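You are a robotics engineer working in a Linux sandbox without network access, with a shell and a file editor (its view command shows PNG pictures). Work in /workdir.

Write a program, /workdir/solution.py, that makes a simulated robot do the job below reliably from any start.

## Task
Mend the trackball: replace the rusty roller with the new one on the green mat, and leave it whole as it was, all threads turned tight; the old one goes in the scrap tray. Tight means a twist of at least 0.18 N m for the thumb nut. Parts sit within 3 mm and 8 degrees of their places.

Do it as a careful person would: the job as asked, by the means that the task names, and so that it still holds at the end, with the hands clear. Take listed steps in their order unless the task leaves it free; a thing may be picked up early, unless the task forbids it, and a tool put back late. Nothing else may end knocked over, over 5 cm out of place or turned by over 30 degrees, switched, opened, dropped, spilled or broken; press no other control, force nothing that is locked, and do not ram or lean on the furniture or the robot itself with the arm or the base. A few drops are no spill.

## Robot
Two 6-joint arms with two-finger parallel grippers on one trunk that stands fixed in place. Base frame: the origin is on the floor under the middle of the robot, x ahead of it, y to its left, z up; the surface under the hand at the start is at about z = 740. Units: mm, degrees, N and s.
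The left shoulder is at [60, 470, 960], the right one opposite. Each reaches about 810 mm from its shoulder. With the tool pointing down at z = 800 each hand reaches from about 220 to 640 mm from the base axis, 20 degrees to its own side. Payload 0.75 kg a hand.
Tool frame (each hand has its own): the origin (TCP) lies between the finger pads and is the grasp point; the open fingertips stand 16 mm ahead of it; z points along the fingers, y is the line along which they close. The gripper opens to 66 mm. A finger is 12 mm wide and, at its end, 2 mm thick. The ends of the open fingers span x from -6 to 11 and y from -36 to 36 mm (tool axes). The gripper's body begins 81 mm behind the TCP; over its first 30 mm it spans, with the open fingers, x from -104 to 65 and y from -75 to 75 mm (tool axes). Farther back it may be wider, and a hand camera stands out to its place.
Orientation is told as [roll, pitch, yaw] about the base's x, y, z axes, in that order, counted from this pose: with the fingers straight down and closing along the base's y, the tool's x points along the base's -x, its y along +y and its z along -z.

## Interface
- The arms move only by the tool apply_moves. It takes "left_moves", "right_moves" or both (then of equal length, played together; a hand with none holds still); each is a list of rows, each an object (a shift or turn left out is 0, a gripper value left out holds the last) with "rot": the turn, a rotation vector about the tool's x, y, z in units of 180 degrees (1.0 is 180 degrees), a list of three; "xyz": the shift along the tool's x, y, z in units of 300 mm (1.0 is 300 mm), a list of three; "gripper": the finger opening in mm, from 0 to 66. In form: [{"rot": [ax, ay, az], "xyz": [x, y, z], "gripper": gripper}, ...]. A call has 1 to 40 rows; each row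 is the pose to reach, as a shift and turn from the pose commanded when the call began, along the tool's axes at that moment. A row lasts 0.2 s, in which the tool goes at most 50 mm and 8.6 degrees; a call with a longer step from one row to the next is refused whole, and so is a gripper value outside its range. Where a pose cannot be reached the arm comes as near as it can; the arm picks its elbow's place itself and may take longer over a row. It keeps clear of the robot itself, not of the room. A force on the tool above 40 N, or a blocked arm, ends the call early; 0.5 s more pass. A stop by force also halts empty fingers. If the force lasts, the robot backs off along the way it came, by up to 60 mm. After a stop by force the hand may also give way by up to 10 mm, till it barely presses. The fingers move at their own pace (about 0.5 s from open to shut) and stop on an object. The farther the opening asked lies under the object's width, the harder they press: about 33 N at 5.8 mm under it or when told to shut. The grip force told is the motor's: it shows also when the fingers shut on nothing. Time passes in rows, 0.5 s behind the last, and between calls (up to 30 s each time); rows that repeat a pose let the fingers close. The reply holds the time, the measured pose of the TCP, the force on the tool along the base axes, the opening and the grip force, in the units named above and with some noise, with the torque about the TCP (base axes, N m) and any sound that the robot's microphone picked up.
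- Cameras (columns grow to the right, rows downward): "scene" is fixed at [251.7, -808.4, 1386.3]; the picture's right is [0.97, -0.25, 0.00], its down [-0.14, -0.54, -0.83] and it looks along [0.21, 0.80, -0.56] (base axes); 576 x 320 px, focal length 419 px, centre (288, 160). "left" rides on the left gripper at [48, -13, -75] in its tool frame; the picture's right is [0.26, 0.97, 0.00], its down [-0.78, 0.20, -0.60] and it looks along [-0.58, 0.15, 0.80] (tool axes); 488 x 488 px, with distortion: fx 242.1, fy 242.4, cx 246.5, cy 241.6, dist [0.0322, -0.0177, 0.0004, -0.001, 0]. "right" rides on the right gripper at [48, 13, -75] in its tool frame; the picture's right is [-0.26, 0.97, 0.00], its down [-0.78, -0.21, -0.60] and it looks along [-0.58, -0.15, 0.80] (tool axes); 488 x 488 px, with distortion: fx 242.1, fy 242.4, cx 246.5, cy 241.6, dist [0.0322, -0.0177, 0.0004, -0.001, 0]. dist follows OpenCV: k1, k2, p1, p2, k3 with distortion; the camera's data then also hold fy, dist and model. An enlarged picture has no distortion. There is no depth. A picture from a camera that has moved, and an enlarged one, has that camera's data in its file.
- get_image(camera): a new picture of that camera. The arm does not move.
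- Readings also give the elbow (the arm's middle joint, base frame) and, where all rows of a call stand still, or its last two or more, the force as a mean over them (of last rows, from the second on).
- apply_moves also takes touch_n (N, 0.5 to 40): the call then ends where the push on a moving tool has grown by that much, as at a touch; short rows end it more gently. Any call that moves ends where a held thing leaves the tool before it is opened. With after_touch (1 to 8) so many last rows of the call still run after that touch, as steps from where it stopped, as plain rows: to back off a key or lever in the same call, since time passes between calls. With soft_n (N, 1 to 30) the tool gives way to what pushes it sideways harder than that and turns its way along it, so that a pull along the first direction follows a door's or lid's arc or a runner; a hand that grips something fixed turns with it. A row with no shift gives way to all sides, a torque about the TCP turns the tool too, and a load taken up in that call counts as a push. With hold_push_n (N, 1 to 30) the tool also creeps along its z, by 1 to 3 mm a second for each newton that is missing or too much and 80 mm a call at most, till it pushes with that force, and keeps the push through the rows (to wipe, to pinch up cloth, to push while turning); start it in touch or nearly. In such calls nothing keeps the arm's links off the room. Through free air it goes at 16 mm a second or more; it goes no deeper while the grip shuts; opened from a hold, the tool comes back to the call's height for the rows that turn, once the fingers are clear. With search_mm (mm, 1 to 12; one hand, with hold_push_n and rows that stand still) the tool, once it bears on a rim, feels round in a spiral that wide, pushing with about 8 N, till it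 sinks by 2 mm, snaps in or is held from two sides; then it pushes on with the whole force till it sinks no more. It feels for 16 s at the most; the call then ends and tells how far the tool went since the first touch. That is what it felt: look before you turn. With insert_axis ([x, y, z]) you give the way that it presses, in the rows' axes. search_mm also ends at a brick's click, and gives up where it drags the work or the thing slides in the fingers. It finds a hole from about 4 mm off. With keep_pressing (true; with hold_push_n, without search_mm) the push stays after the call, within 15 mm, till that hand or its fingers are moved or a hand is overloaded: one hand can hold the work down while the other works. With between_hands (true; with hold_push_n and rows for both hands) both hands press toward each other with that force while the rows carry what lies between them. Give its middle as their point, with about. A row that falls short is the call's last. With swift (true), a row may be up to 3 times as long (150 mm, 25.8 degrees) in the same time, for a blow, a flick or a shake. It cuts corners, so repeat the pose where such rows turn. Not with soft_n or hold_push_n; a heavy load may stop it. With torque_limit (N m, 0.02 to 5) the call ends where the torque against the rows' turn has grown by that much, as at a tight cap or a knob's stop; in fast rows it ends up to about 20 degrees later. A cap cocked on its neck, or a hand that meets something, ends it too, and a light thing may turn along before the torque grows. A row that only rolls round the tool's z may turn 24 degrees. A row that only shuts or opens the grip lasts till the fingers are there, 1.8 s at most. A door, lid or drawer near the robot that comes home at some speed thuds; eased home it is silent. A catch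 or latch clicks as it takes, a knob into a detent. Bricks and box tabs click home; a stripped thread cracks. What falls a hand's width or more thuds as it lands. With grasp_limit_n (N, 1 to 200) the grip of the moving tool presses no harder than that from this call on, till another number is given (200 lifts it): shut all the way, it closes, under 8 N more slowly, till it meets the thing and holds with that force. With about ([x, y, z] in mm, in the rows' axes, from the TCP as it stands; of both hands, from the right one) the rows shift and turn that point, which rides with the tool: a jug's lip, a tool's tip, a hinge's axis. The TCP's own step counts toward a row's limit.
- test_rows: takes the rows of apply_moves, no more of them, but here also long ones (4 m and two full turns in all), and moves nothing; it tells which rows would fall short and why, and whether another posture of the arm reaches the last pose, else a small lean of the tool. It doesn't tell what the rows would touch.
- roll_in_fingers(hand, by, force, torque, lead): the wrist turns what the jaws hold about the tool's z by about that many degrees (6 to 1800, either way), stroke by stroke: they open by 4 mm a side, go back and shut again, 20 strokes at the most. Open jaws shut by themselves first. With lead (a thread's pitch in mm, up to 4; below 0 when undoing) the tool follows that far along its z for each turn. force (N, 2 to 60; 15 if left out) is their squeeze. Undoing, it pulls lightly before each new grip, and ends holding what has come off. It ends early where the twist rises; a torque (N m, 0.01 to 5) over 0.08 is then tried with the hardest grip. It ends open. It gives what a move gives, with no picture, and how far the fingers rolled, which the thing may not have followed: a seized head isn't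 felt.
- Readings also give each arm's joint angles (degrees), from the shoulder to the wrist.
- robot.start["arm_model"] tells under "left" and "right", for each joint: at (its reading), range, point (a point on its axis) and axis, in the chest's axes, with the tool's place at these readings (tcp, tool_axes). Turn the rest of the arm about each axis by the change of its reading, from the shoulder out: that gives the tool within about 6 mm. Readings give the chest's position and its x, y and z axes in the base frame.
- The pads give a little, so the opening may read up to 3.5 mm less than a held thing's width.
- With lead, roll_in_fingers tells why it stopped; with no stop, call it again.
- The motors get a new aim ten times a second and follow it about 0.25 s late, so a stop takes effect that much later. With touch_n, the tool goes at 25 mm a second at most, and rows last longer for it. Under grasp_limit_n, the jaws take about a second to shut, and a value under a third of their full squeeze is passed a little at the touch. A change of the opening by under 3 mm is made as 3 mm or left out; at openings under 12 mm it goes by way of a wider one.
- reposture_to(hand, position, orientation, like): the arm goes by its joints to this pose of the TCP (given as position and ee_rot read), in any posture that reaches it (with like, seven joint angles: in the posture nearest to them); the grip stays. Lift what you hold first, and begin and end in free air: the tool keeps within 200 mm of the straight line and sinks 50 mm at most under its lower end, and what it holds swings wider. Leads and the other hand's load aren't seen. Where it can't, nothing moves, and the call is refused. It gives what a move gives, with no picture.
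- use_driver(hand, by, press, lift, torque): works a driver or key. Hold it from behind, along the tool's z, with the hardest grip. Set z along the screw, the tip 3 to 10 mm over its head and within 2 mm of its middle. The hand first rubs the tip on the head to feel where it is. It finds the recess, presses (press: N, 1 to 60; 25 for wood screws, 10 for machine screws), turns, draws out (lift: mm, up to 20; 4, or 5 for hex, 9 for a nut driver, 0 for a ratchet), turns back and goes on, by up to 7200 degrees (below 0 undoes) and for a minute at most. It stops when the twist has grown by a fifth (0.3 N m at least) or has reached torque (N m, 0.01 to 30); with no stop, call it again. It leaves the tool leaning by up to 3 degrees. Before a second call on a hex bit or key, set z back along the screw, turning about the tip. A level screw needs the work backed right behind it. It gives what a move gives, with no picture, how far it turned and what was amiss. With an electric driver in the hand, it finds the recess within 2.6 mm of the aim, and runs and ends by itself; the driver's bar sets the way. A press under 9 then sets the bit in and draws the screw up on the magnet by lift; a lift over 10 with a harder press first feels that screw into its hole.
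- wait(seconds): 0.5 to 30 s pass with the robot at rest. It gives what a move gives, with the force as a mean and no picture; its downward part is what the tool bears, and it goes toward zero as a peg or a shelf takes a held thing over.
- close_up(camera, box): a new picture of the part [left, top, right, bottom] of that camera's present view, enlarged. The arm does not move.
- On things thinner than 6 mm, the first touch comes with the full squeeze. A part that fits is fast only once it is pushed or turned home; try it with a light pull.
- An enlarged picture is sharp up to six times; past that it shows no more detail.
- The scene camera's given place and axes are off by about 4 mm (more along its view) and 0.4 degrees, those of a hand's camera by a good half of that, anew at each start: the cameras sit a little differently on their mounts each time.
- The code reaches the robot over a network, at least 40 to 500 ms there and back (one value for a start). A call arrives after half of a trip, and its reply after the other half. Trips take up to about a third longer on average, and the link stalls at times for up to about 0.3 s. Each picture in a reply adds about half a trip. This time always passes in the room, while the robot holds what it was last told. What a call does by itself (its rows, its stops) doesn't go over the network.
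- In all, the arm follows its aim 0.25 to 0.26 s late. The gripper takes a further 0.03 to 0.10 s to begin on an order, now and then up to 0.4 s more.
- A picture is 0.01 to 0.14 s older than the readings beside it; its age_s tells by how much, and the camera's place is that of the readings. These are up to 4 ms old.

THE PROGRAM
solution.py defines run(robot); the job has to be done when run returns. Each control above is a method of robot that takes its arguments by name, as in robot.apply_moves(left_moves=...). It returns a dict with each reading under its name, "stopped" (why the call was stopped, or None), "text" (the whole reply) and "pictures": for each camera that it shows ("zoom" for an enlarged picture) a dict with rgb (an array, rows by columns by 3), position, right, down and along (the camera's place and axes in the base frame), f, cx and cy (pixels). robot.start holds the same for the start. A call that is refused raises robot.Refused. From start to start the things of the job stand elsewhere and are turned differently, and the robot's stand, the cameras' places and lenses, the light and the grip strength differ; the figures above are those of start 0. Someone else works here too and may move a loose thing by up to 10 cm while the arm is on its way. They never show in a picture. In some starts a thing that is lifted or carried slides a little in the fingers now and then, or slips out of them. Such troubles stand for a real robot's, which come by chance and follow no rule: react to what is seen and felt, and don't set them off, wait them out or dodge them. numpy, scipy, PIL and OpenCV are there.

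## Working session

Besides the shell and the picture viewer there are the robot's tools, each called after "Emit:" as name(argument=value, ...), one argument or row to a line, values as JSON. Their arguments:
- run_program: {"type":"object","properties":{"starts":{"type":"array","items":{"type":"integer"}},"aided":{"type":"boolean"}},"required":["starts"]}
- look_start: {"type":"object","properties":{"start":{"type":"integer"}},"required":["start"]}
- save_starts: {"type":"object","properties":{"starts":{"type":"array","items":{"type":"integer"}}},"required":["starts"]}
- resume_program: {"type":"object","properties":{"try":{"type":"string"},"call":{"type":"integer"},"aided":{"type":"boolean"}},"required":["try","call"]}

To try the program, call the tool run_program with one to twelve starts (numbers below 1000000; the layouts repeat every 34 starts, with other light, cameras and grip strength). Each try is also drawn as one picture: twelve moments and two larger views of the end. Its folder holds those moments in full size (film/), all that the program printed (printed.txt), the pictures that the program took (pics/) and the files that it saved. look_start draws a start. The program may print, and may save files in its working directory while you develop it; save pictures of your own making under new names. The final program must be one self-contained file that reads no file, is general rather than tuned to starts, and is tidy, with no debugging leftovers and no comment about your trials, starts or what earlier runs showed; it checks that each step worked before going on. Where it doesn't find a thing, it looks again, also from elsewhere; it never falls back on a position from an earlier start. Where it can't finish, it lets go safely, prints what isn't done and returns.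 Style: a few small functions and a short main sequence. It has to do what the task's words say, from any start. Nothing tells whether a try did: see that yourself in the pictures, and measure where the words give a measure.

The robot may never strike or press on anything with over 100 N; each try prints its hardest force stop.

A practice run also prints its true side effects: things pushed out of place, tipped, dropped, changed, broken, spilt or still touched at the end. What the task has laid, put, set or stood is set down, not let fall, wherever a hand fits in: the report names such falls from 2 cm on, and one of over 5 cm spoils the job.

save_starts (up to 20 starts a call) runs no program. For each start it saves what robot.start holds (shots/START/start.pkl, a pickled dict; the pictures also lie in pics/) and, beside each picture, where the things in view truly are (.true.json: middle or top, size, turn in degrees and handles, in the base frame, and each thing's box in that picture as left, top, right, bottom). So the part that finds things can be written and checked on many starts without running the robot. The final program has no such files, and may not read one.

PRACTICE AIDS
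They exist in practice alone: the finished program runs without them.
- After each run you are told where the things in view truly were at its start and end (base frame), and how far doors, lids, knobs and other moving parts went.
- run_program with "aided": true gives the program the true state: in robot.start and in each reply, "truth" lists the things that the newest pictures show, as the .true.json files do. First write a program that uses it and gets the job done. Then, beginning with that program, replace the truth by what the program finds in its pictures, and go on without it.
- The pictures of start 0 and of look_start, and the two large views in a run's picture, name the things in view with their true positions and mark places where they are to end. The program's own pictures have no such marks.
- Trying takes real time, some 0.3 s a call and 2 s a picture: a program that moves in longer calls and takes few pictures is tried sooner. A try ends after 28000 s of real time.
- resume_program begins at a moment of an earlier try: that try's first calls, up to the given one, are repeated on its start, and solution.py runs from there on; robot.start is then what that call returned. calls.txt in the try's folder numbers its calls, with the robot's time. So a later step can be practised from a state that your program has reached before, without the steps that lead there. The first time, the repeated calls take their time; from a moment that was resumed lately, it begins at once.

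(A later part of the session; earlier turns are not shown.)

```bash
cd /workdir; ls runs | tail -14; for d in runs/036_*; do echo == $d; grep TROUBLE $d/notes.txt | cut -c1-140; done; wc -l src/*
```

```text
035_start64
035_start65
036_start38
036_start40
036_start41
036_start42
036_start43
036_start44
036_start47
036_start50
036_start51
036_start57
036_start63
036_start98
== runs/036_start38
== runs/036_start40
== runs/036_start41
TROUBLE 467 there is no room for the rusty roller
TROUBLE 489 there is no room for the rusty roller
TROUBLE 511 there is no room for the rusty roller
TROUBLE 533 there is no room for the rusty roller
TROUBLE 555 there is no room for the rusty roller
TROUBLE 578 there is no room for the rusty roller
TROUBLE 601 there is no room for the rusty roller
== runs/036_start42
== runs/036_start43
== runs/036_start44
TROUBLE 282 there is no room for the thumb nut
TROUBLE 306 there is no room for the thumb nut
TROUBLE 330 there is no room for the thumb nut
TROUBLE 354 there is no room for the thumb nut
TROUBLE 378 there is no room for the thumb nut
TROUBLE 402 there is no room for the thumb nut
TROUBLE 426 there is no room for the thumb nut
== runs/036_start47
TROUBLE 142 the left arm was stopped: stopped in row 3 (left hand): the held thing left the tool; the commanded pose is now the measured one
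== runs/036_start50
== runs/036_start51
== runs/036_start57
== runs/036_start63
TROUBLE 464 the new roller is not in its place
TROUBLE 533 the new roller is not in its place
TROUBLE 904 a thumb nut is not on its stud
TROUBLE 917 the thumb nut is not as it was
TROUBLE 930 the thumb nut is not as it was
TROUBLE 993 a thumb nut is not on its stud
TROUBLE 1039 the thumb nut or its place is out of reach
TROUBLE 1057 the thumb nut or its place is out of reach
TROUBLE 1073 the thumb nut or its place is out of reach
== runs/036_start98
TROUBLE 457 the rusty roller is not in its place
  104 src/10_geom.py
  113 src/20_shapes.py
  100 src/25_kinds.py
  128 src/30_picture.py
  281 src/40_arm.py
   93 src/50_find.py
  217 src/60_bench.py
  195 src/70_handle.py
  111 src/80_nuts.py
   67 src/90_main.py
 1409 total
```

```bash
cd /workdir; cat src/10_geom.py src/20_shapes.py src/25_kinds.py src/30_picture.py
```

```text
"""Mend the trackball: open it, swap the rusty roller for the new one and close it again.

Lengths are in mm and angles in degrees. Poses are 4 x 4 matrices in the mat frame, whose origin
is the middle of the mat's top, with x away from the robot and z up. Each arm calibrates itself
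from the outlines of the mat and of its own fingers in the pictures of its hand camera.
"""
from collections import namedtuple
from contextlib import suppress
from itertools import product

import cv2
import numpy as np
from numpy.linalg import inv, norm
from scipy.ndimage import gaussian_filter1d
from scipy.spatial.transform import Rotation


class Trouble(Exception):
    """A step did not work."""


class Lost(Trouble):
    """A thing is nowhere to be seen, so that another try is of no use."""


# ---------------------------------------------------------------- poses

DOWN = np.diag([-1.0, 1.0, -1.0])
UP = np.array([0.0, 0.0, 1.0])


def rot(vector):
    return cv2.Rodrigues(np.radians(np.asarray(vector, float)))[0]


def rotvec(matrix):
    return Rotation.from_matrix(matrix).as_rotvec(degrees=True)


def pose(place=(0, 0, 0), axes=np.eye(3)):
    matrix = np.eye(4)
    matrix[:3, :3], matrix[:3, 3] = axes, place
    return matrix


def flat(x, y, z=0.0, yaw=0.0):
    return pose((x, y, z), rot(UP * yaw))


def downward(place, yaw):
    """The pose of a hand that points down."""
    return pose(place, rot(UP * yaw) @ DOWN)


def apply(frame, points):
    return np.asarray(points, float) @ frame[:3, :3].T + frame[:3, 3]


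def nudge(frame, step):
    """Shift a pose by step[:3] and turn it about its own origin by step[3:]."""
    return pose(frame[:3, 3] + step[:3], rot(step[3:]) @ frame[:3, :3])


def gap(goal, frame):
    """The step that nudges frame onto goal."""
    return np.r_[goal[:3, 3] - frame[:3, 3], rotvec(goal[:3, :3] @ frame[:3, :3].T)]


def lifted(frame, height):
    return pose(UP * height) @ frame


def turned(frame, step):
    """A pose turned all the way round its own z, step by step."""
    return np.array([frame @ flat(0, 0, 0, yaw) for yaw in range(0, 360, step)])


def apart(one, other):
    return norm(one[:2, 3] - other[:2, 3])


def lean(hand):
    return np.degrees(np.arccos(np.clip(-hand[..., 2, 2], -1, 1)))


def heading(vector):
    return np.degrees(np.arctan2(vector[1], vector[0]))


def wrap(angle, period=360):
    return (angle + period / 2) % period - period / 2


def twists(axes, pivots, point):
    """Steps of a pose at point for one degree about each axis, as columns."""
    return np.vstack([np.radians(np.cross(axes, point - pivots)).T, np.transpose(axes)])


def free_twists(frame, point):
    """Steps of a pose at point for a shift along and a turn about each axis of frame."""
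    shifts = np.vstack([frame[:3, :3], np.zeros((3, 3))])
    return np.hstack([shifts, twists(frame[:3, :3].T, frame[:3, 3], point)])


# ---------------------------------------------------------------- colours

MAT_HUE = np.float32([0.7, 1, 0.84])


def green(c):
    return (c[..., 1] > 1.2 * c[..., 0] + 4) & (c[..., 1] > 45) & (c[..., 1] > 0.9 * c[..., 2])


def balanced(rgb):
    """A picture freed of its colour cast, if it shows enough of the mat to tell it."""
    mat = rgb[green(rgb)]
    return rgb * MAT_HUE / np.median(mat / mat[:, 1:2], 0) if len(mat) > 15000 else rgb


def grey(c):
    return (c.min(-1) > 0.62 * c.max(-1)) & (c[..., 0] > 45) & ~green(c)


def pale(c):
    return grey(c) & (c[..., 0] > 85)


def dark(c):
    return (c.max(-1) < 125) & ~green(c)


def black(c):
    return c.max(-1) < 70


def yellowish(c):
    return (c[..., 2] < 0.68 * c[..., 1]) & (c[..., 1] > 0.6 * c[..., 0]) & ~green(c)


def gold(c):
    return yellowish(c) & (c[..., 0] >= c[..., 1]) & ~black(c)


def red(c):
    return (c[..., 0] > 1.7 * c[..., 1]) & (c[..., 2] > 0.7 * c[..., 1]) & ~black(c)


def brown(c):
    r, g, b = np.moveaxis(c, -1, 0)
    return (r > 1.4 * g + 4) & (r < 200) & (g - b > 0.16 * (r - b))


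def anything(c):
    return c[..., 0] >= 0


def other_than(test):
    return lambda c: test(c) < 0.5


def dip(c):
    """How much darker, from 0 to 1, the middle third of the spots is than the other two thirds."""
    one, middle, two = np.split(c.mean(-1) + 5, 3, -1)
    return np.tanh(12 * np.maximum(0.98 - middle / np.minimum(one, two), 0))


def gap_in_gold(c):
    return dip(np.abs(c[..., :1] - c[..., 2:]))


# ---------------------------------------------------------------- shapes

# A convex solid, with tests for the colours just inside and outside its outline.
Solid = namedtuple("Solid", "corners spacing inside outside")


def lathe(profile, x=0.0, y=0.0, count=72):
    """Corners of an upright round solid with the given (radius, height) profile."""
    angle = (np.arange(count) + 0.5) * 2 * np.pi / count
    return np.vstack([np.c_[x + r * np.cos(angle), y + r * np.sin(angle), np.full(count, z)] for r, z in profile])


def slab(half_x, half_y, profile):
    """Corners of a box whose upright edges are rounded with the given profile."""
    corners = lathe(profile)
    corners[:, :2] += np.sign(corners[:, :2]) * ([half_x, half_y] - corners[:, 0].max())
    return corners


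def circle(radius, height, count=12):
    return lathe([(radius, height)], count=count)


def oblong(half_x, half_y, height):
    """Spots along the sides of a level rectangle."""
    shares = [(a, b) for a in (-1, 1) for b in (-0.75, -0.25, 0.25, 0.75)]
    return np.array([(a * half_x, b * half_y, height) for a, b in shares + [share[::-1] for share in shares]])


def arcs(radius, stations, span, count):
    """Spots across the top of a roller that lies along x."""
    angles = np.radians(np.linspace(-span, span, count))
    return np.array([(x, radius * np.sin(a), 6.5 + radius * np.cos(a)) for x in stations for a in angles])


def grid(middle, half, cell, height=0.0):
    """Points of a level raster, rows along x and columns along y."""
    x, y = np.meshgrid(*(middle[i] + np.arange(-half[i], half[i] + cell / 2, cell) for i in (0, 1)), indexing="ij")
    return np.stack([x, y, np.full(x.shape, height)], -1)


def box_distance(points, half):
    """How far points lie outside a box about the origin; below zero inside it."""
    beyond = np.abs(points[..., :len(half)]) - half
    return norm(np.maximum(beyond, 0), axis=-1) + np.minimum(beyond.max(-1), 0)


# ---------------------------------------------------------------- what the things are like

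TABLE_HEIGHT = 740.0
MAT_HALF, MAT_THICKNESS = (135, 290), 6.5
MAT = [Solid(slab(*MAT_HALF, [(0.1, -MAT_THICKNESS), (0.1, 0)]), 6, green, pale)]
TIP, FINGER_LENGTH = 16.3, 97
FINGER_END = np.array([(-1.88, 32.94, TIP), (8.18, 32.94, TIP), (8.18, 35.04, TIP),
                       (-13.6, 36.06, -17.4), (15.12, 48.73, -17.4)])
FINGERS = [Solid(FINGER_END * (-1, side, -1), 1, black, lambda c: c.max(-1) > 80) for side in (1, -1)]


def finger_spots(opening):
    """Spots on the edges of each finger, in the frame of the fingertips."""
    spots = np.array([(x + x_slope * up, opening / 2 + y + y_slope * up, -up) for up in range(0, FINGER_LENGTH, 6)
                      for x, x_slope in ((-2, -0.35), (3, 0), (8.2, 0.21)) for y, y_slope in ((0, 0.06), (2.1, 0.41))])
    return np.array([spots, spots * (1, -1, 1)])


PALM = np.array([(x, y, -FINGER_LENGTH) for x in (-104, -20, 65) for y in (-75, 0, 75)])
LEAFLET_FOOT, LEAFLET_SLOPE = 205, 0.7
RIM, PLATE, THREAD = 47, 3.5, 6
STUDS = [(-48, 48), (48, -48)]
SLOT = flat(26.3, 0, 15.7, 90)

# A thing's origin is the middle of its underside. It is found by its marks, which are colour tests at spots,
# tried in steps of cell mm and turn degrees; least is the rating that counts as found. It looks the same
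# after a turn by period. The edges of its solids give its exact pose.
Looks = namedtuple("Looks", "marks cell turn period least solids")
# The fingers aim at a height on its axis, with their tips at one of the lows. They may be turned round it
# by any of the yaws, lean by up to sway towards either finger, and by up to pitch across that.
Grip = namedtuple("Grip", "height lows opening width yaws sway pitch", defaults=(range(0, 360, 15), 0, 30))
# Blocks are rounded boxes (middle, half size, rounding) for the hand to avoid. The first grip is the usual one.
# A deck (half size, height) is a face that other things may lie on. Let go when tipped, it topples towards upright.
Kind = namedtuple("Kind", "looks radius blocks grips deck tipped", defaults=(None, None, None))

CASE = Kind(
    Looks([(dark, oblong(60, 60, RIM)), (dark, oblong(52, 52, 5)), (other_than(dark), oblong(70, 70, RIM))],
          3, 5, 90, 0.5,
          [Solid(slab(65, 65, [(12, 2), (12, RIM)]), 3, other_than(green), green),
           Solid(slab(62, 62, [(9, RIM)]), 4, dark, other_than(green)),
           Solid(slab(9.75, 9.75, [(0.1, 11.8)]), 1.5, green, dark)]),
    87,
    [((63.5 * x, 63.5 * y, 23.5), (65 - 63.5 * abs(x), 65 - 63.5 * abs(y), 23.5), 0)
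     for x, y in ((1, 0), (-1, 0), (0, 1), (0, -1))]
    + [((*stud, 0), (0, 0, top - radius), radius) for stud in STUDS for radius, top in ((6, RIM), (3, 61.5))],
    deck=((62, 62), 8))
COVER = Kind(
    Looks([(dark, circle(24.5, 12.5, 4)), (dip, lathe([(42, PLATE), (24.5, 12.5), (48, PLATE)], count=12)),
           (pale, oblong(60, 60, PLATE)), (other_than(pale), oblong(71, 71, PLATE))], 3, 5, 90, 0.35,
          [Solid(slab(65, 65, [(12, 1.4), (12, 2.7), (11.2, PLATE)]), 3, pale, lambda c: green(c) | (c.max(-1) < 110)),
           Solid(lathe([(28.6, PLATE), (28.6, 11.7)]), 2, dark, pale)]),
    87, [((0, 0, PLATE / 2), (65, 65, PLATE / 2), 0), ((0, 0, 0), (17, 17, 0), 12.5)],
    [Grip(8, [5], 66, 56)], ((65, 65), PLATE))
NUT = Kind(
    Looks([(gold, circle(9, 14, 8)), (gap_in_gold, lathe([(6, 14), (1.5, 14), (-6, 14)], count=6)),
           (other_than(gold), circle(21, 9))], 1.5, 360, 360, 0.5,
          [Solid(lathe([(12.2, 14)]), 1, gold, anything), Solid(lathe([(3.2, 14)]), 0.5, anything, gold)]),
    13, [((0, 0, 7), (6, 6, 1), 6)], [Grip(9, [3.5], 38, 24.3, range(0, 360, 10))])
NUT_OVERTURNED = Kind(
    NUT.looks._replace(solids=[Solid(lathe([(12.2, 10)]), 1, gold, anything), NUT.looks.solids[1]]),
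    13, NUT.blocks, [Grip(5, [1.5], 38, 24.3, pitch=48)],
    tipped=pose(UP * 13.5, rot((0, 80, 0))) @ pose(UP * -5))
NUT_ON_EDGE = Kind(
    Looks([(gold, oblong(2.5, 6, 23)), (other_than(gold), oblong(14, 20, 12))], 1.5, 15, 360, 0.6,
          [Solid(lathe(profile) @ rot((0, -90, 0)) + UP * 12.2, 1, yellowish, other_than(gold))
           for profile in ([(12.2, -5), (12.2, 5)], [(6.8, 5), (6.8, 9)])]),
    13, [((0, 0, 12.2), (0, 0, 0), 12.2)], [Grip(12.2, [5], 38, 24.3, (0, 180), pitch=48)],
    tipped=pose(UP * 11.5, rot((0, 68, 0))) @ pose(UP * -12.2))
BALL = Kind(
    Looks([(gold, circle(20, 25.4)), (other_than(gold), circle(33, 25.4))], 3, 360, 360, 0.55,
          [Solid(lathe([(25.4 * np.sin(a), 25.4 + 25.4 * np.cos(a)) for a in np.linspace(0.1, 3, 24)], count=48),
                 2, gold, other_than(gold))]),
    25.4, [((0, 0, 25.4), (0, 0, 0), 25.4)], [Grip(25.4, [18], 66, 49.5)])
RING = Kind(
    Looks([(dark, circle(16.5, 9)), (green, circle(3, 4.5, 4)), (green, circle(28, 4.5))], 1.5, 360, 360, 0.65,
          [Solid(lathe([(18.9, 0), (18.9, 9)]), 2, dark, green)]),
    19, [((0, 0, 0), (10, 10, 0), 9)])
CRADLE = Kind(
    Looks([(dark, lathe([(3, 8)], x, count=2)) for x in (-18, 18)]
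          + [(green, lathe([(3, 8)], 0, y, 2)) for y in (-16, 16)] + [(green, oblong(33, 21, 8))], 3, 15, 180, 0.6,
          [Solid(slab(4.2, 10, [(0.1, 0), (0.1, 14.5)]) + (x, 0, 0), 1.5, dark, green) for x in (-18, 18)]),
    25, [((x, 0, 7.5), (4.2, 10, 7.5), 0) for x in (-18, 18)])
TRAY = Kind(
    Looks([(red, circle(30, 12, 8)), (red, oblong(50, 37, 22)), (other_than(red), oblong(63, 50, 22))],
          3, 6, 180, 0.6, []),
    68,
    [((53.5 * x, 41 * y, 11), (55 - 53.5 * abs(x), 42.5 - 41 * abs(y), 11), 0)
     for x, y in ((1, 0), (-1, 0), (0, 1), (0, -1))],
    deck=((52, 39.5), 4.5))
BANDS = [(dip, arcs(6.3, (x - 2.6, x, x + 2.6), *spread)) for spread in ((20, 2), (70, 9)) for x in (-13.8, 13.8)]
BAND_ENDS = [(other_than(dip), arcs(14, (x - 2.6, x, x + 2.6), 70, 2)) for x in (-13.8, 13.8)]
STEEL_ROLLER = Kind(
    Looks(BANDS + [(grey, arcs(3, (x,), 40, 2)) for x in (0, -9, 9)] + BAND_ENDS, 1, 10, 180, 0.2, []),
    20, [((0, 0, 6.5), (14, 0, 0), 6.5)],
    [Grip(6.5, [2, 4], 24, 11, (0, 180), sway=20), Grip(6.5, [2], 50, 37, (90, 270))])
RUSTY_ROLLER = STEEL_ROLLER._replace(
    looks=Looks([(brown, arcs(3, (x,), 40, 2)) for x in (0, -9, 9)] + BANDS[2:], 1, 10, 180, 0.2, []))
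BEARINGS = Kind(None, 25, [((x, 0, 4.5), (4, 9.75, 4.5), 0) for x in (-18.4, 18.4)])


# ---------------------------------------------------------------- pictures

Fit = namedtuple("Fit", "pose information pull hits")


def outline(solid, eye):
    """Points along a convex solid's outline as seen from an eye above it, and their tangents."""
    shadow = (solid.corners[:, :2] - eye[:2]) / np.maximum(eye[2] - solid.corners[:, 2:], 1)
    ring = solid.corners[cv2.convexHull(shadow.astype(np.float32), returnPoints=False)[:, 0]]
    sides = np.roll(ring, -1, 0) - ring
    starts = np.r_[0, np.cumsum(norm(sides, axis=1))]
    along = np.arange(0, starts[-1], solid.spacing)
    side = np.searchsorted(starts, along, "right") - 1
    tangents = sides[side] / norm(sides[side], axis=1, keepdims=True)
    return ring[side] + tangents * (along - starts[side])[:, None], tangents


class Picture:
    """A camera's picture. told is the camera's pose as read, camera the best estimate of it."""

    def __init__(self, data):
        self.rgb = balanced(data["rgb"].astype(np.float32))
        self.focal = np.array([data["f"], data.get("fy", data["f"])])
        self.centre = np.array([data["cx"], data["cy"]]) - 0.5
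        self.dist = np.array(data.get("dist", np.zeros(5)), float)
        axes = Rotation.from_matrix(np.array([data["right"], data["down"], data["along"]]).T)
        self.told = self.camera = pose(data["position"], axes.as_matrix())
        self.clear = np.pad(np.ones(np.subtract(self.rgb.shape[:2], 10), np.uint8), 5)

    def pixels(self, points, camera=None):
        local = apply(inv(self.camera if camera is None else camera), points)
        x, y = (np.clip(local[..., i] / np.maximum(local[..., 2], 1), -1.25, 1.25) for i in (0, 1))
        k1, k2, p1, p2, k3 = self.dist
        r = x * x + y * y
        swell = 1 + r * (k1 + r * (k2 + r * k3))
        bent = [x * swell + 2 * p1 * x * y + p2 * (r + 2 * x * x), y * swell + p1 * (r + 2 * y * y) + 2 * p2 * x * y]
        return np.stack(bent, -1) * self.focal + self.centre

    def blank(self, points):
        """Leave the part of the picture that these points span out of account."""
        hull = cv2.convexHull(self.pixels(points).astype(np.int32))
        cv2.fillConvexPoly(self.clear, hull, 0)
        cv2.polylines(self.clear, [hull], True, 0, 5)

    def shows(self, pixels):
        columns, rows = (np.clip(pixels[..., i].astype(int), 0, self.clear.shape[1 - i] - 1) for i in (0, 1))
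        return self.clear[rows, columns] > 0

    def shown(self, solid, at):
        """How many points of the outline of a solid at a pose are in view."""
        points = outline(solid, (inv(at) @ self.camera)[:3, 3])[0]
        return self.shows(self.pixels(apply(at, points))).sum()

    def colours(self, pixels):
        pixels = pixels.astype(np.float32)
        return cv2.remap(self.rgb, pixels[..., 0], pixels[..., 1], cv2.INTER_LINEAR)

    def edges(self, solid, camera, reach):
        """Outline points with a fitting edge within reach pixels, those edges and their normals."""
        points, tangents = outline(solid, camera[:3, 3])
        pixels = self.pixels(points, camera)
        along = self.pixels(points + 0.1 * tangents, camera) - pixels
        along /= norm(along, axis=1, keepdims=True) + 1e-12
        normals = np.c_[-along[:, 1], along[:, 0]]
        offsets = np.arange(-reach - 3, reach + 3.1, 0.5)
        line = pixels[:, None] + normals[:, None] * offsets[:, None]
        colours = sum(self.colours(line + along[:, None] * k) for k in (-1, 0, 1)) / 3
        light = (colours / 255) ** 2.2
        rise = norm(gaussian_filter1d(light, 1.5, axis=1, order=1), axis=2)
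        grain = np.maximum(0.012 * norm(light[:, 6:-6], axis=2), 0.002)
        before, here, after = rise[:, 5:-7], rise[:, 6:-6], rise[:, 7:-5]
        fitting = solid.inside(colours[:, :-12]) & solid.outside(colours[:, 12:]) & self.shows(line[:, 6:-6])
        fitting &= (here >= before) & (here > after) & (here > grain)
        best = np.arange(len(points)), np.argmax(here * fitting, 1)
        fine = 0.25 * (before - after)[best] / np.minimum((before - 2 * here + after)[best], -1e-9)
        found = pixels + normals * (offsets[best[1] + 6] + fine)[:, None]
        keep = fitting[best]
        return points[keep], found[keep], normals[keep]

    def fit(self, solids, camera_at, spread, reaches):
        """Find the step, of prior covariance spread, for which camera_at(step) sees the solids' edges."""
        step, prior = np.zeros(6), inv(spread)
        for reach in reaches:
            parts = [self.edges(solid, camera_at(step), reach) for solid in solids]
            points, found, normals = (np.concatenate(part) for part in zip(*parts))
            scale = reach / 6
            for _ in range(3):
                miss, *moved = (((self.pixels(points, camera_at(step + d)) - found) * normals).sum(1)
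                                for d in np.vstack([np.zeros(6), 1e-3 * np.eye(6)]))
                slopes = (np.array(moved) - miss) / 1e-3
                weighted = slopes / (scale ** 2 + miss ** 2) / 3
                information, pull = weighted @ slopes.T, -weighted @ miss
                change = np.linalg.solve(information + prior, pull - prior @ step)
                step = step + change
        return Fit(step, information, pull - information @ change, np.exp(-miss ** 2).sum())

    def fit_camera(self, solids, guess, spread, reaches):
        fit = self.fit(solids, lambda step: nudge(guess, step), spread, reaches)
        return fit._replace(pose=nudge(guess, fit.pose))

    def fit_thing(self, solids, guess, slack, reaches):
        """The pose of a thing, which may differ from guess by about slack along and about its own axes."""
        fit = self.fit(solids, lambda step: inv(guess @ nudge(np.eye(4), step)) @ self.camera,
                       np.diag(np.square(slack)) + 1e-6 * np.eye(6), reaches)
        return fit._replace(pose=guess @ nudge(np.eye(4), fit.pose))

    def rate(self, marks, places, axes):
        """How well, from 0 to 1, the marks of a thing with these axes show at each place."""
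        rating = np.ones(len(places))
        for test, spots in marks:
            live = np.flatnonzero(rating > 0.08)
            for first in range(0, len(live), 4000):
                some = live[first:first + 4000]
                pixels = self.pixels(places[some, None] + spots @ axes.T)
                results = test(self.colours(pixels))
                shown = self.shows(pixels).reshape(len(some), -1, results.shape[1]).all(1)
                rating[some] *= (results * shown).mean(1) / (0.2 + 0.8 * shown.mean(1))
        return rating * (rating > 0.08)


def match(pictures, marks, places, turns):
    """The best mean rating of the marks among the places and the turned axes, and the pose that has it."""
    ratings = np.mean([[picture.rate(marks, places, axes) for axes in turns] for picture in pictures], 0)
    turn, place = np.unravel_index(ratings.argmax(), ratings.shape)
    alike = (ratings[turn] >= 0.97 * ratings.max()) & (norm(places - places[place], axis=1) < 15)
    return ratings.max(), pose(places[alike].mean(0), turns[turn])
```

```bash
cd /workdir; cat src/40_arm.py src/50_find.py
```

```text
# ---------------------------------------------------------------- arms

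JOINTS = [0, 1, 3, 4, 5, 6]
SHOULDER, WRIST, ROLL = 1, 4, 5
ARM_LENGTH, WRIST_REACH, WRIST_LENGTH = 606, 595, 199.7
TIPS = pose((0, 0, TIP))
CAMERA_PLACE = {"left": (47.55, -12.56), "right": (47.55, 12.56)}


class Model:
    """An arm's geometry, and its errors as learnt from pictures.

    The errors are, six each: joint offsets, joint sag, joint gains, camera mount and robot base.
    """

    SPREAD = np.r_[[3] * 6, [0.7] * 6, [0.2] * 6, [3] * 3, [0.3] * 3, 20, 20, 5, 0.2, 0.2, 3]
    SCATTER = np.diag(np.square([0.2] * 3 + [0.04] * 3))

    def __init__(self, start, side, base):
        data, chest = start["arm_model"][side], np.array(start["chest position"])
        self.home, self.limits = np.array(data["at"])[JOINTS], np.array(data["range"])[JOINTS]
        self.pivots, axes = np.array(data["point"])[JOINTS] + chest, np.array(data["axis"])[JOINTS]
        self.axes = axes / norm(axes, axis=1, keepdims=True)
        self.tool = pose(data["tcp"] + chest, rot(rotvec(np.transpose(data["tool_axes"]))))
        told = Picture(start["pictures"][side]).told
        self.mount = inv(self.tool) @ told
        self.mount[:2, 3] = CAMERA_PLACE[side]
        self.told_shift = self.tool @ self.mount @ inv(told)
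        self.base, self.errors, self.trim = base, np.zeros(30), np.zeros(6)
        self.covariance = np.diag(self.SPREAD ** 2)
        self.sightings = []

    def chain(self, joints):
        """The TCP, joint axes and pivots of the faultless arm, in the robot's base frame."""
        frame, axes, pivots = np.eye(4), [], []
        for axis, pivot, angle in zip(self.axes, self.pivots, joints - self.home):
            axes.append(frame[:3, :3] @ axis)
            pivots.append(apply(frame, pivot))
            turn = rot(axis * angle)
            frame = frame @ pose(pivot - turn @ pivot, turn)
        return frame @ self.tool, np.array(axes), np.array(pivots)

    def features(self, joints):
        """How much each joint truly turns for a unit of its offset, its sag and its gain."""
        tcp, axes, pivots = self.chain(joints)
        levers = np.cross(axes, tcp[:3, 3] - pivots)[:, 2] / 500
        return np.hstack([np.eye(6), np.diag(levers), np.diag(np.sin(np.radians(joints - self.home)))])

    def true_base(self):
        return nudge(np.eye(4), self.errors[24:]) @ self.base

    def true_mount(self):
        return nudge(self.mount, self.errors[18:24])

    def true_chain(self, joints):
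        """The TCP, joint axes and pivots where they truly are, in the mat frame."""
        tcp, axes, pivots = self.chain(joints + self.features(joints) @ self.errors[:18])
        base = self.true_base()
        return nudge(base @ tcp, self.trim), axes @ base[:3, :3].T, apply(base, pivots)

    def camera(self, joints):
        """The camera's pose and its slopes by the errors; without joints, on a hand that points down."""
        slopes = np.zeros((6, 30))
        tcp, axes, pivots = (pose(axes=DOWN), None, None) if joints is None else self.true_chain(joints)
        camera = tcp @ self.true_mount()
        slopes[:, 18:24] = np.kron(np.eye(2), tcp[:3, :3])
        if joints is not None:
            slopes[:, :18] = twists(axes, pivots, camera[:3, 3]) @ self.features(joints)
            slopes[:, 24:] = free_twists(pose(self.errors[24:27]), camera[:3, 3])
        return camera, slopes

    def sight(self, picture, solids, joints):
        """Fit the camera to solids of known place, within what the model allows."""
        guess, slopes = self.camera(joints)
        spread = slopes @ self.covariance @ slopes.T + 4 * self.SCATTER
        doubt = np.sqrt(np.diag(spread)) @ [1, 1, 1, 3, 3, 3]
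        return picture.fit_camera(solids, guess, spread, [r for r in (50, 35, 24, 16, 10) if r < doubt] + [6, 3, 2])

    def learn(self, joints, fit):
        """Refit the errors to all sightings; what is left of the newest one becomes the trim."""
        soften = inv(np.eye(6) + fit.information @ self.SCATTER)
        self.sightings.append((joints, fit.pose, soften @ fit.information, soften @ fit.pull))
        self.trim = np.zeros(6)
        for _ in range(6):
            system, wanted = np.diag(self.SPREAD ** -2), -self.errors / self.SPREAD ** 2
            for seen_at, seen, information, pull in self.sightings:
                camera, slopes = self.camera(seen_at)
                left_over = information @ gap(seen, camera) + pull
                system += slopes.T @ information @ slopes
                wanted += slopes.T @ left_over
            self.covariance = inv(system)
            change = self.covariance @ wanted
            self.errors = self.errors + change
            if norm(change) < 0.3:
                break
        if joints is not None:
            trim = self.SCATTER @ (left_over - information @ slopes @ change)
            self.trim = free_twists(pose(camera[:3, 3]), self.true_chain(joints)[0][:3, 3]) @ trim


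def solve(chain, goal, joints):
    """Joint angles near the given ones at which chain puts the TCP at goal."""
    for _ in range(40):
        tcp, axes, pivots = chain(joints)
        change = np.linalg.lstsq(twists(axes, pivots, tcp[:3, 3]), gap(goal, tcp), rcond=None)[0]
        largest = np.abs(change).max()
        joints = joints + change * min(1, 15 / (largest + 1e-9))
        if largest < 0.01:
            return joints
    raise Trouble("a place is out of reach")


class Arm:
    """One arm, moved in the mat frame by where its fingertips truly are."""

    def __init__(self, robot, side, base):
        self.robot, self.side, self.sign = robot, side, 1 if side == "left" else -1
        self.model = Model(robot.start, side, base)
        self.read(robot.start)
        self.order = None
        self.rest = downward(apply(base, (330, self.sign * 400, 1000)), 0)

    def read(self, reply):
        self.width = reply[self.side + "_width"]
        axes = Rotation.from_euler("xyz", reply[self.side + "_ee_rot"], degrees=True).as_matrix() @ DOWN
        self.twist = -axes[:, 2] @ reply[self.side + "_moment"]
        rough = np.array(reply[self.side + "_joint angles"])[JOINTS]
        tcp, *frame = self.model.chain(rough)
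        weights = np.array([0.5] * 3 + [1] * 3)
        system = np.vstack([twists(*frame, tcp[:3, 3]) * weights[:, None], np.eye(6)])
        miss = gap(pose(reply[self.side + "_position"], axes), tcp) * weights
        self.joints = rough + np.linalg.lstsq(system, np.r_[miss, np.zeros(6)], rcond=None)[0]

    @property
    def hand(self):
        """The tool frame, moved forward to the fingertips."""
        return self.model.true_chain(self.joints)[0] @ TIPS

    @property
    def shoulder(self):
        return self.model.true_chain(self.joints)[2][SHOULDER]

    def posture(self, hands):
        """For each hand pose, the wrist's distance from the shoulder and about how far it is bent and rolled."""
        x, y, z, place = hands[:, :3].transpose(2, 0, 1)
        out = place - z * (WRIST_LENGTH + TIP) - self.shoulder
        stretch = norm(out, axis=1)
        droop = np.arccos(np.minimum(stretch / ARM_LENGTH, 1)) - np.arcsin(out[:, 2] / stretch)
        forearm = np.c_[out[:, :2] * (np.cos(droop) / norm(out[:, :2], axis=1))[:, None], -np.sin(droop)]
        along_x, along_y, along_z = ((forearm * axis).sum(1) for axis in (x, y, z))
        return stretch, np.degrees(np.arccos(along_z)), heading((-along_x, -along_y))

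    def clears_stand(self, hands):
        """Whether the gripper's body stays clear of the robot's stand in each hand pose."""
        return (hands[:, :3, 3] - hands[:, :3, 2] * FINGER_LENGTH - self.shoulder) @ self.model.base[:3, 0] > 198

    def within_reach(self, hand):
        """That hand pose, leant towards the shoulder as far as it takes to reach it."""
        out = hand[:3, 3] - self.shoulder
        leant = np.array([nudge(hand, np.r_[0, 0, 0, np.cross(out, UP) / norm(out[:2]) * a]) for a in range(50)])
        fits = self.posture(leant)[0] <= WRIST_REACH + 2
        if not fits.any():
            raise Trouble("a place is out of reach")
        return leant[fits.argmax()]

    def look(self, learn=True):
        """Take a picture; with learn, improve the model from the mat's edges in it."""
        picture = Picture(self.robot.get_image(camera=self.side)["pictures"][self.side])
        model = self.model
        self.joints = solve(model.chain, model.told_shift @ picture.told @ inv(model.mount), self.joints)
        picture.camera = model.camera(self.joints)[0]
        for finger in finger_spots(self.width):
            picture.blank(apply(self.hand, finger))
        if learn:
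            fit = model.sight(picture, MAT, self.joints)
            if fit.hits > 15:
                model.learn(self.joints, fit)
        picture.camera = model.camera(self.joints)[0]
        return picture

    def slack(self, joints, sense):
        """How far the order must lead the joints to lower (1), hold (0) or raise (-1) the shoulder."""
        pivots = self.model.chain(joints)[2]
        lever = norm((pivots[WRIST] - pivots[SHOULDER])[:2]) / 510
        return np.eye(6)[SHOULDER] * lever * (1.15 * sense - 1.55)

    def anchor(self):
        """Order the present pose outright, so that it is known exactly what the motors aim at."""
        order = self.joints + self.slack(self.joints, 0)
        tcp = self.model.chain(order)[0]
        angles = Rotation.from_matrix(tcp[:3, :3] @ DOWN).as_euler("xyz", degrees=True)
        with suppress(self.robot.Refused):
            self.read(self.robot.reposture_to(hand=self.side, like=np.insert(order, 2, 0).tolist(),
                                              position=tcp[:3, 3].tolist(), orientation=angles.tolist()))
            self.order = order

    def held_order(self):
        """The joint angles that the motors aim at; a stop leaves them unknown."""
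        if self.order is None:
            self.order = self.joints + self.slack(self.joints, 0)
            self.anchor()
        return self.order

    def play(self, rows, order):
        try:
            reply = self.robot.apply_moves(**{self.side + "_moves": rows})
        except self.robot.Refused as refusal:
            raise Trouble(f"a move was refused: {refusal}") from refusal
        self.read(reply)
        self.order = None if reply["stopped"] else order
        if reply["stopped"]:
            raise Trouble(f"the {self.side} arm was stopped: {reply['stopped']}")

    def send(self, orders, opening=None):
        """Play joint orders, in as many rows as the steps between them need."""
        path = [self.held_order()]
        for order in orders:
            step = gap(self.model.chain(order)[0], self.model.chain(path[-1])[0])
            path += list(np.linspace(path[-1], order, int(max(norm(step[:3]) / 45, norm(step[3:]) / 8)) + 2)[1:])
        for first in range(0, len(path) - 1, 40):
            origin, *tcps = (self.model.chain(order)[0] for order in path[first:first + 41])
            rows = [{"xyz": (step[:3, 3] / 300).tolist(), "rot": (rotvec(step[:3, :3]) / 180).tolist()}
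                    for step in inv(origin) @ tcps]
            if opening is not None:
                rows[0]["gripper"] = float(opening)
            self.play(rows, path[first + len(rows)])

    def roll(self, *steps):
        """Play steps (turn, opening): roll the hand anticlockwise as seen from above, then set the fingers."""
        rows, angle = [], 0.0
        for turn, opening in steps:
            if turn:
                angles = np.linspace(angle, angle + turn, int(abs(turn) / 23) + 2)[1:]
                rows += [{"rot": [0, 0, -a / 180]} for a in [*angles, angles[-1]]]
            angle += turn
            if opening is not None:
                rows.append({"rot": [0, 0, -angle / 180], "gripper": float(opening)})
        self.play(rows, self.held_order() + np.eye(6)[ROLL] * self.sign * angle)

    def grip(self, opening):
        self.roll((0, opening))

    def move(self, hand, pace=25, opening=None):
        """Take the fingertips straight to a pose, pace mm a row."""
        start, goal = self.hand, self.within_reach(hand)
        swing = Rotation.align_vectors([goal[:3, 2]], [start[:3, 2]])[0].as_rotvec(degrees=True)
        step = np.r_[goal[:3, 3] - start[:3, 3], swing]
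        path, orders, sense = [self.joints], [], 0
        for share in np.linspace(0, 1, int(max(norm(step[:3]) / pace, norm(swing) / 4)) + 2)[1:]:
            path.append(solve(self.model.true_chain, nudge(start, step * share) @ inv(TIPS), path[-1]))
        path = np.array(path)
        last = wrap(path[-1, ROLL] - self.sign * heading((inv(nudge(start, step)) @ goal)[:, 0]))
        path[:, ROLL] = np.linspace(self.joints[ROLL], np.clip(last, -168, 168), len(path))
        for joints, ahead in zip(path, path[1:]):
            sense = np.clip(sense + (ahead - joints)[SHOULDER] / 0.1, -1, 1)
            orders.append(ahead + self.slack(ahead, sense))
        self.send(orders + [orders[-1], ahead + self.slack(ahead, 0.3 * sense)], opening)

    def settle(self, hand, sideways=0.7, upright=1.2, tries=20):
        """Coax the sticking joints, a few mm a call, until the fingertips are at a pose; late tries ask for less."""
        weights, costs = np.array([3, 3, 0.8, 1.2, 1.2, 2]), np.diag([3, 2, 1, 1, 1, 0.5])
        aim = self.joints[SHOULDER]
        for done in range(tries):
            order, miss = self.held_order(), gap(hand, self.hand)
            worst = max(norm(miss[:2]) / sideways, abs(miss[2]) / upright, np.abs(miss[3:]).max() / (0.6 + sideways))
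            if worst < max(done / 8, 1):
                return
            miss[2] = np.clip(miss[2], -4, 4)
            slopes = twists(*self.model.true_chain(self.joints)[1:], self.hand[:3, 3])
            change = np.linalg.lstsq(np.vstack([slopes * weights[:, None], costs]),
                                     np.r_[miss * weights, np.zeros(6)], rcond=None)[0]
            lead, unmet = change[SHOULDER], np.clip(aim - self.joints[SHOULDER], -1.5, 1.5)
            if abs(miss[2]) < 0.7 * upright and abs(lead) < upright / 14:
                lead = 0
            elif lead * unmet > 0:
                lead += 0.8 * unmet
            order = self.joints + np.clip(order - self.joints, -1.2, 1.2) + 0.8 * change
            order[SHOULDER] = aim = self.joints[SHOULDER] + lead
            self.send([order + self.slack(order, np.sign(lead))] * 2 + [order + self.slack(order, 0)])


# ---------------------------------------------------------------- finding things

def find_mat(pictures):
    """The mat's rough pose in the base frame: the rectangle that holds the most green."""
    cell = 5
    points = grid((450, 50), (350, 650), cell, TABLE_HEIGHT + MAT_THICKNESS)
    votes = np.zeros(points.shape[:2], np.float32)
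    for name, data in pictures.items():
        picture = Picture(data)
        colours = picture.colours(picture.pixels(points))
        votes += (green(colours) - 0.7 * pale(colours)) * (1 if name == "scene" else 0.3)
    window, best = grid((0, 0), (330, 330), cell), (0, None)
    for yaw in range(-30, 31, 2):
        inside = (np.abs(window @ rot(UP * yaw))[..., :2] < MAT_HALF).all(-1).astype(np.float32)
        score = cv2.filter2D(votes, -1, inside / inside.sum(), borderType=cv2.BORDER_CONSTANT)
        if score.max() > best[0]:
            best = score.max(), flat(*points.reshape(-1, 3)[score.argmax()], yaw)
    return best[1] if best[0] > 0.15 else None


def locate(picture, kind, guesses, slack):
    """The exact pose of a thing near one of the guesses, after the margin by which it counts as found."""
    looks = kind.looks
    if looks.solids:
        size = kind.radius * picture.focal[0] / norm(gap(guesses[0], picture.camera)[:3])
        reaches = [reach for reach in (24, 14, 8) if reach < size / 3.2] + [4, 2]
        fits = [picture.fit_thing(looks.solids, guess, slack, reaches[first:])
                for guess in guesses for first in {0, len(reaches) - 2}]
        fit = max(fits, key=lambda fit: fit.hits)
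        shown = sum(picture.shown(solid, fit.pose) for solid in looks.solids)
        return (fit.hits - 10) / (shown + 1) - 0.27, fit.pose
    places, turns = grid((0, 0), (4, 4), 0.25).reshape(-1, 3), np.array([rot(UP * turn) for turn in range(-12, 13, 2)])
    finds = [match([picture], looks.marks, apply(guess, places), guess[:3, :3] @ turns) for guess in guesses]
    rating, at = max(finds, key=lambda find: find[0])
    return rating - looks.least, at


def locate_sloping(pictures, kind, at):
    """The same for a roller seen from several sides, whose height and slope are in doubt."""
    for half, cell, angle in ((7, 1, 7), (1.2, 0.3, 1.5)):
        places = np.vstack([grid(at[:, 3], (half, half), cell, at[2, 3] + rise).reshape(-1, 3)
                            for rise in np.arange(-2 * half, 2 * half, 1.5 * cell)])
        turns = [rot(UP * turn * angle) @ at[:3, :3] @ rot((0, slope * angle, 0))
                 for turn in (0, -1, 1) for slope in sorted(range(-4, 5), key=abs)]
        rating, at = match(pictures, kind.looks.marks, places, turns)
    return rating - 1.7 * kind.looks.least, at


def locate_askew(picture, last):
    """The same for the cover, where it may have come to lean on something near its last pose."""
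    tilts = [np.eye(3)] + [rot(vector) for vector in circle(25, 0, 8)]
    places = np.vstack([grid(last[:, 3], (60, 60), 3, height).reshape(-1, 3) for height in (10, 25, 40, 55)])
    bezel = match([picture], COVER.looks.marks[:2], places, tilts)[1][:3, 3]
    guesses = [pose(bezel, tilt @ rot(UP * (heading(last[:, 0]) + turn))) for tilt in tilts for turn in (-25, 0, 25)]
    return locate(picture, COVER, guesses, (10, 10, 15, 15, 15, 15))


class Thing:
    """A thing and where it was last seen. It has one kind for each way that it can lie; a mere place has none."""

    def __init__(self, name, kinds, at=None):
        self.name, self.kinds, self.kind, self.pose = name, kinds, kinds[0] if kinds else None, at
        self.missed = []

    def distances(self, points):
        """How far the points are from each of the thing's blocks."""
        local = apply(inv(self.pose), points)
        return np.array([box_distance(local - middle, half) - rounding for middle, half, rounding in self.kind.blocks])

    def top(self):
        return self.pose[2, 3] + max(middle[2] + half[2] + rounding for middle, half, rounding in self.kind.blocks)

    def match(self, picture, places, kind):
        looks, yaw = kind.looks, 0 if self.pose is None else heading(self.pose[:, 0])
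        turns = [rot(UP * (yaw + wrap(turn, looks.period))) for turn in range(0, looks.period, looks.turn)]
        return match([picture], looks.marks, places, turns)

    def measure(self, picture, guesses, slack):
        """Take the exact pose from a picture, if it shows the thing near one of the guesses."""
        margin, at = locate(picture, self.kind, guesses, slack)
        if margin > 0:
            self.pose = at
        return margin > 0

    def triangulate(self, pictures, guesses):
        """The same for a roller in several pictures. One that lies about as expected is taken to lie level."""
        margin, at = max((locate_sloping(pictures, self.kind, guess) for guess in guesses), key=lambda find: find[0])
        if margin > 0:
            level = flat(*apply(at, UP * self.kind.grips[0].height)[:2], self.pose[2, 3], heading(at[:, 0]))
            self.pose = level if abs(at[2, 3] - level[2, 3]) < 3 and abs(at[2, 0]) < 0.16 else at
        return margin > 0
```

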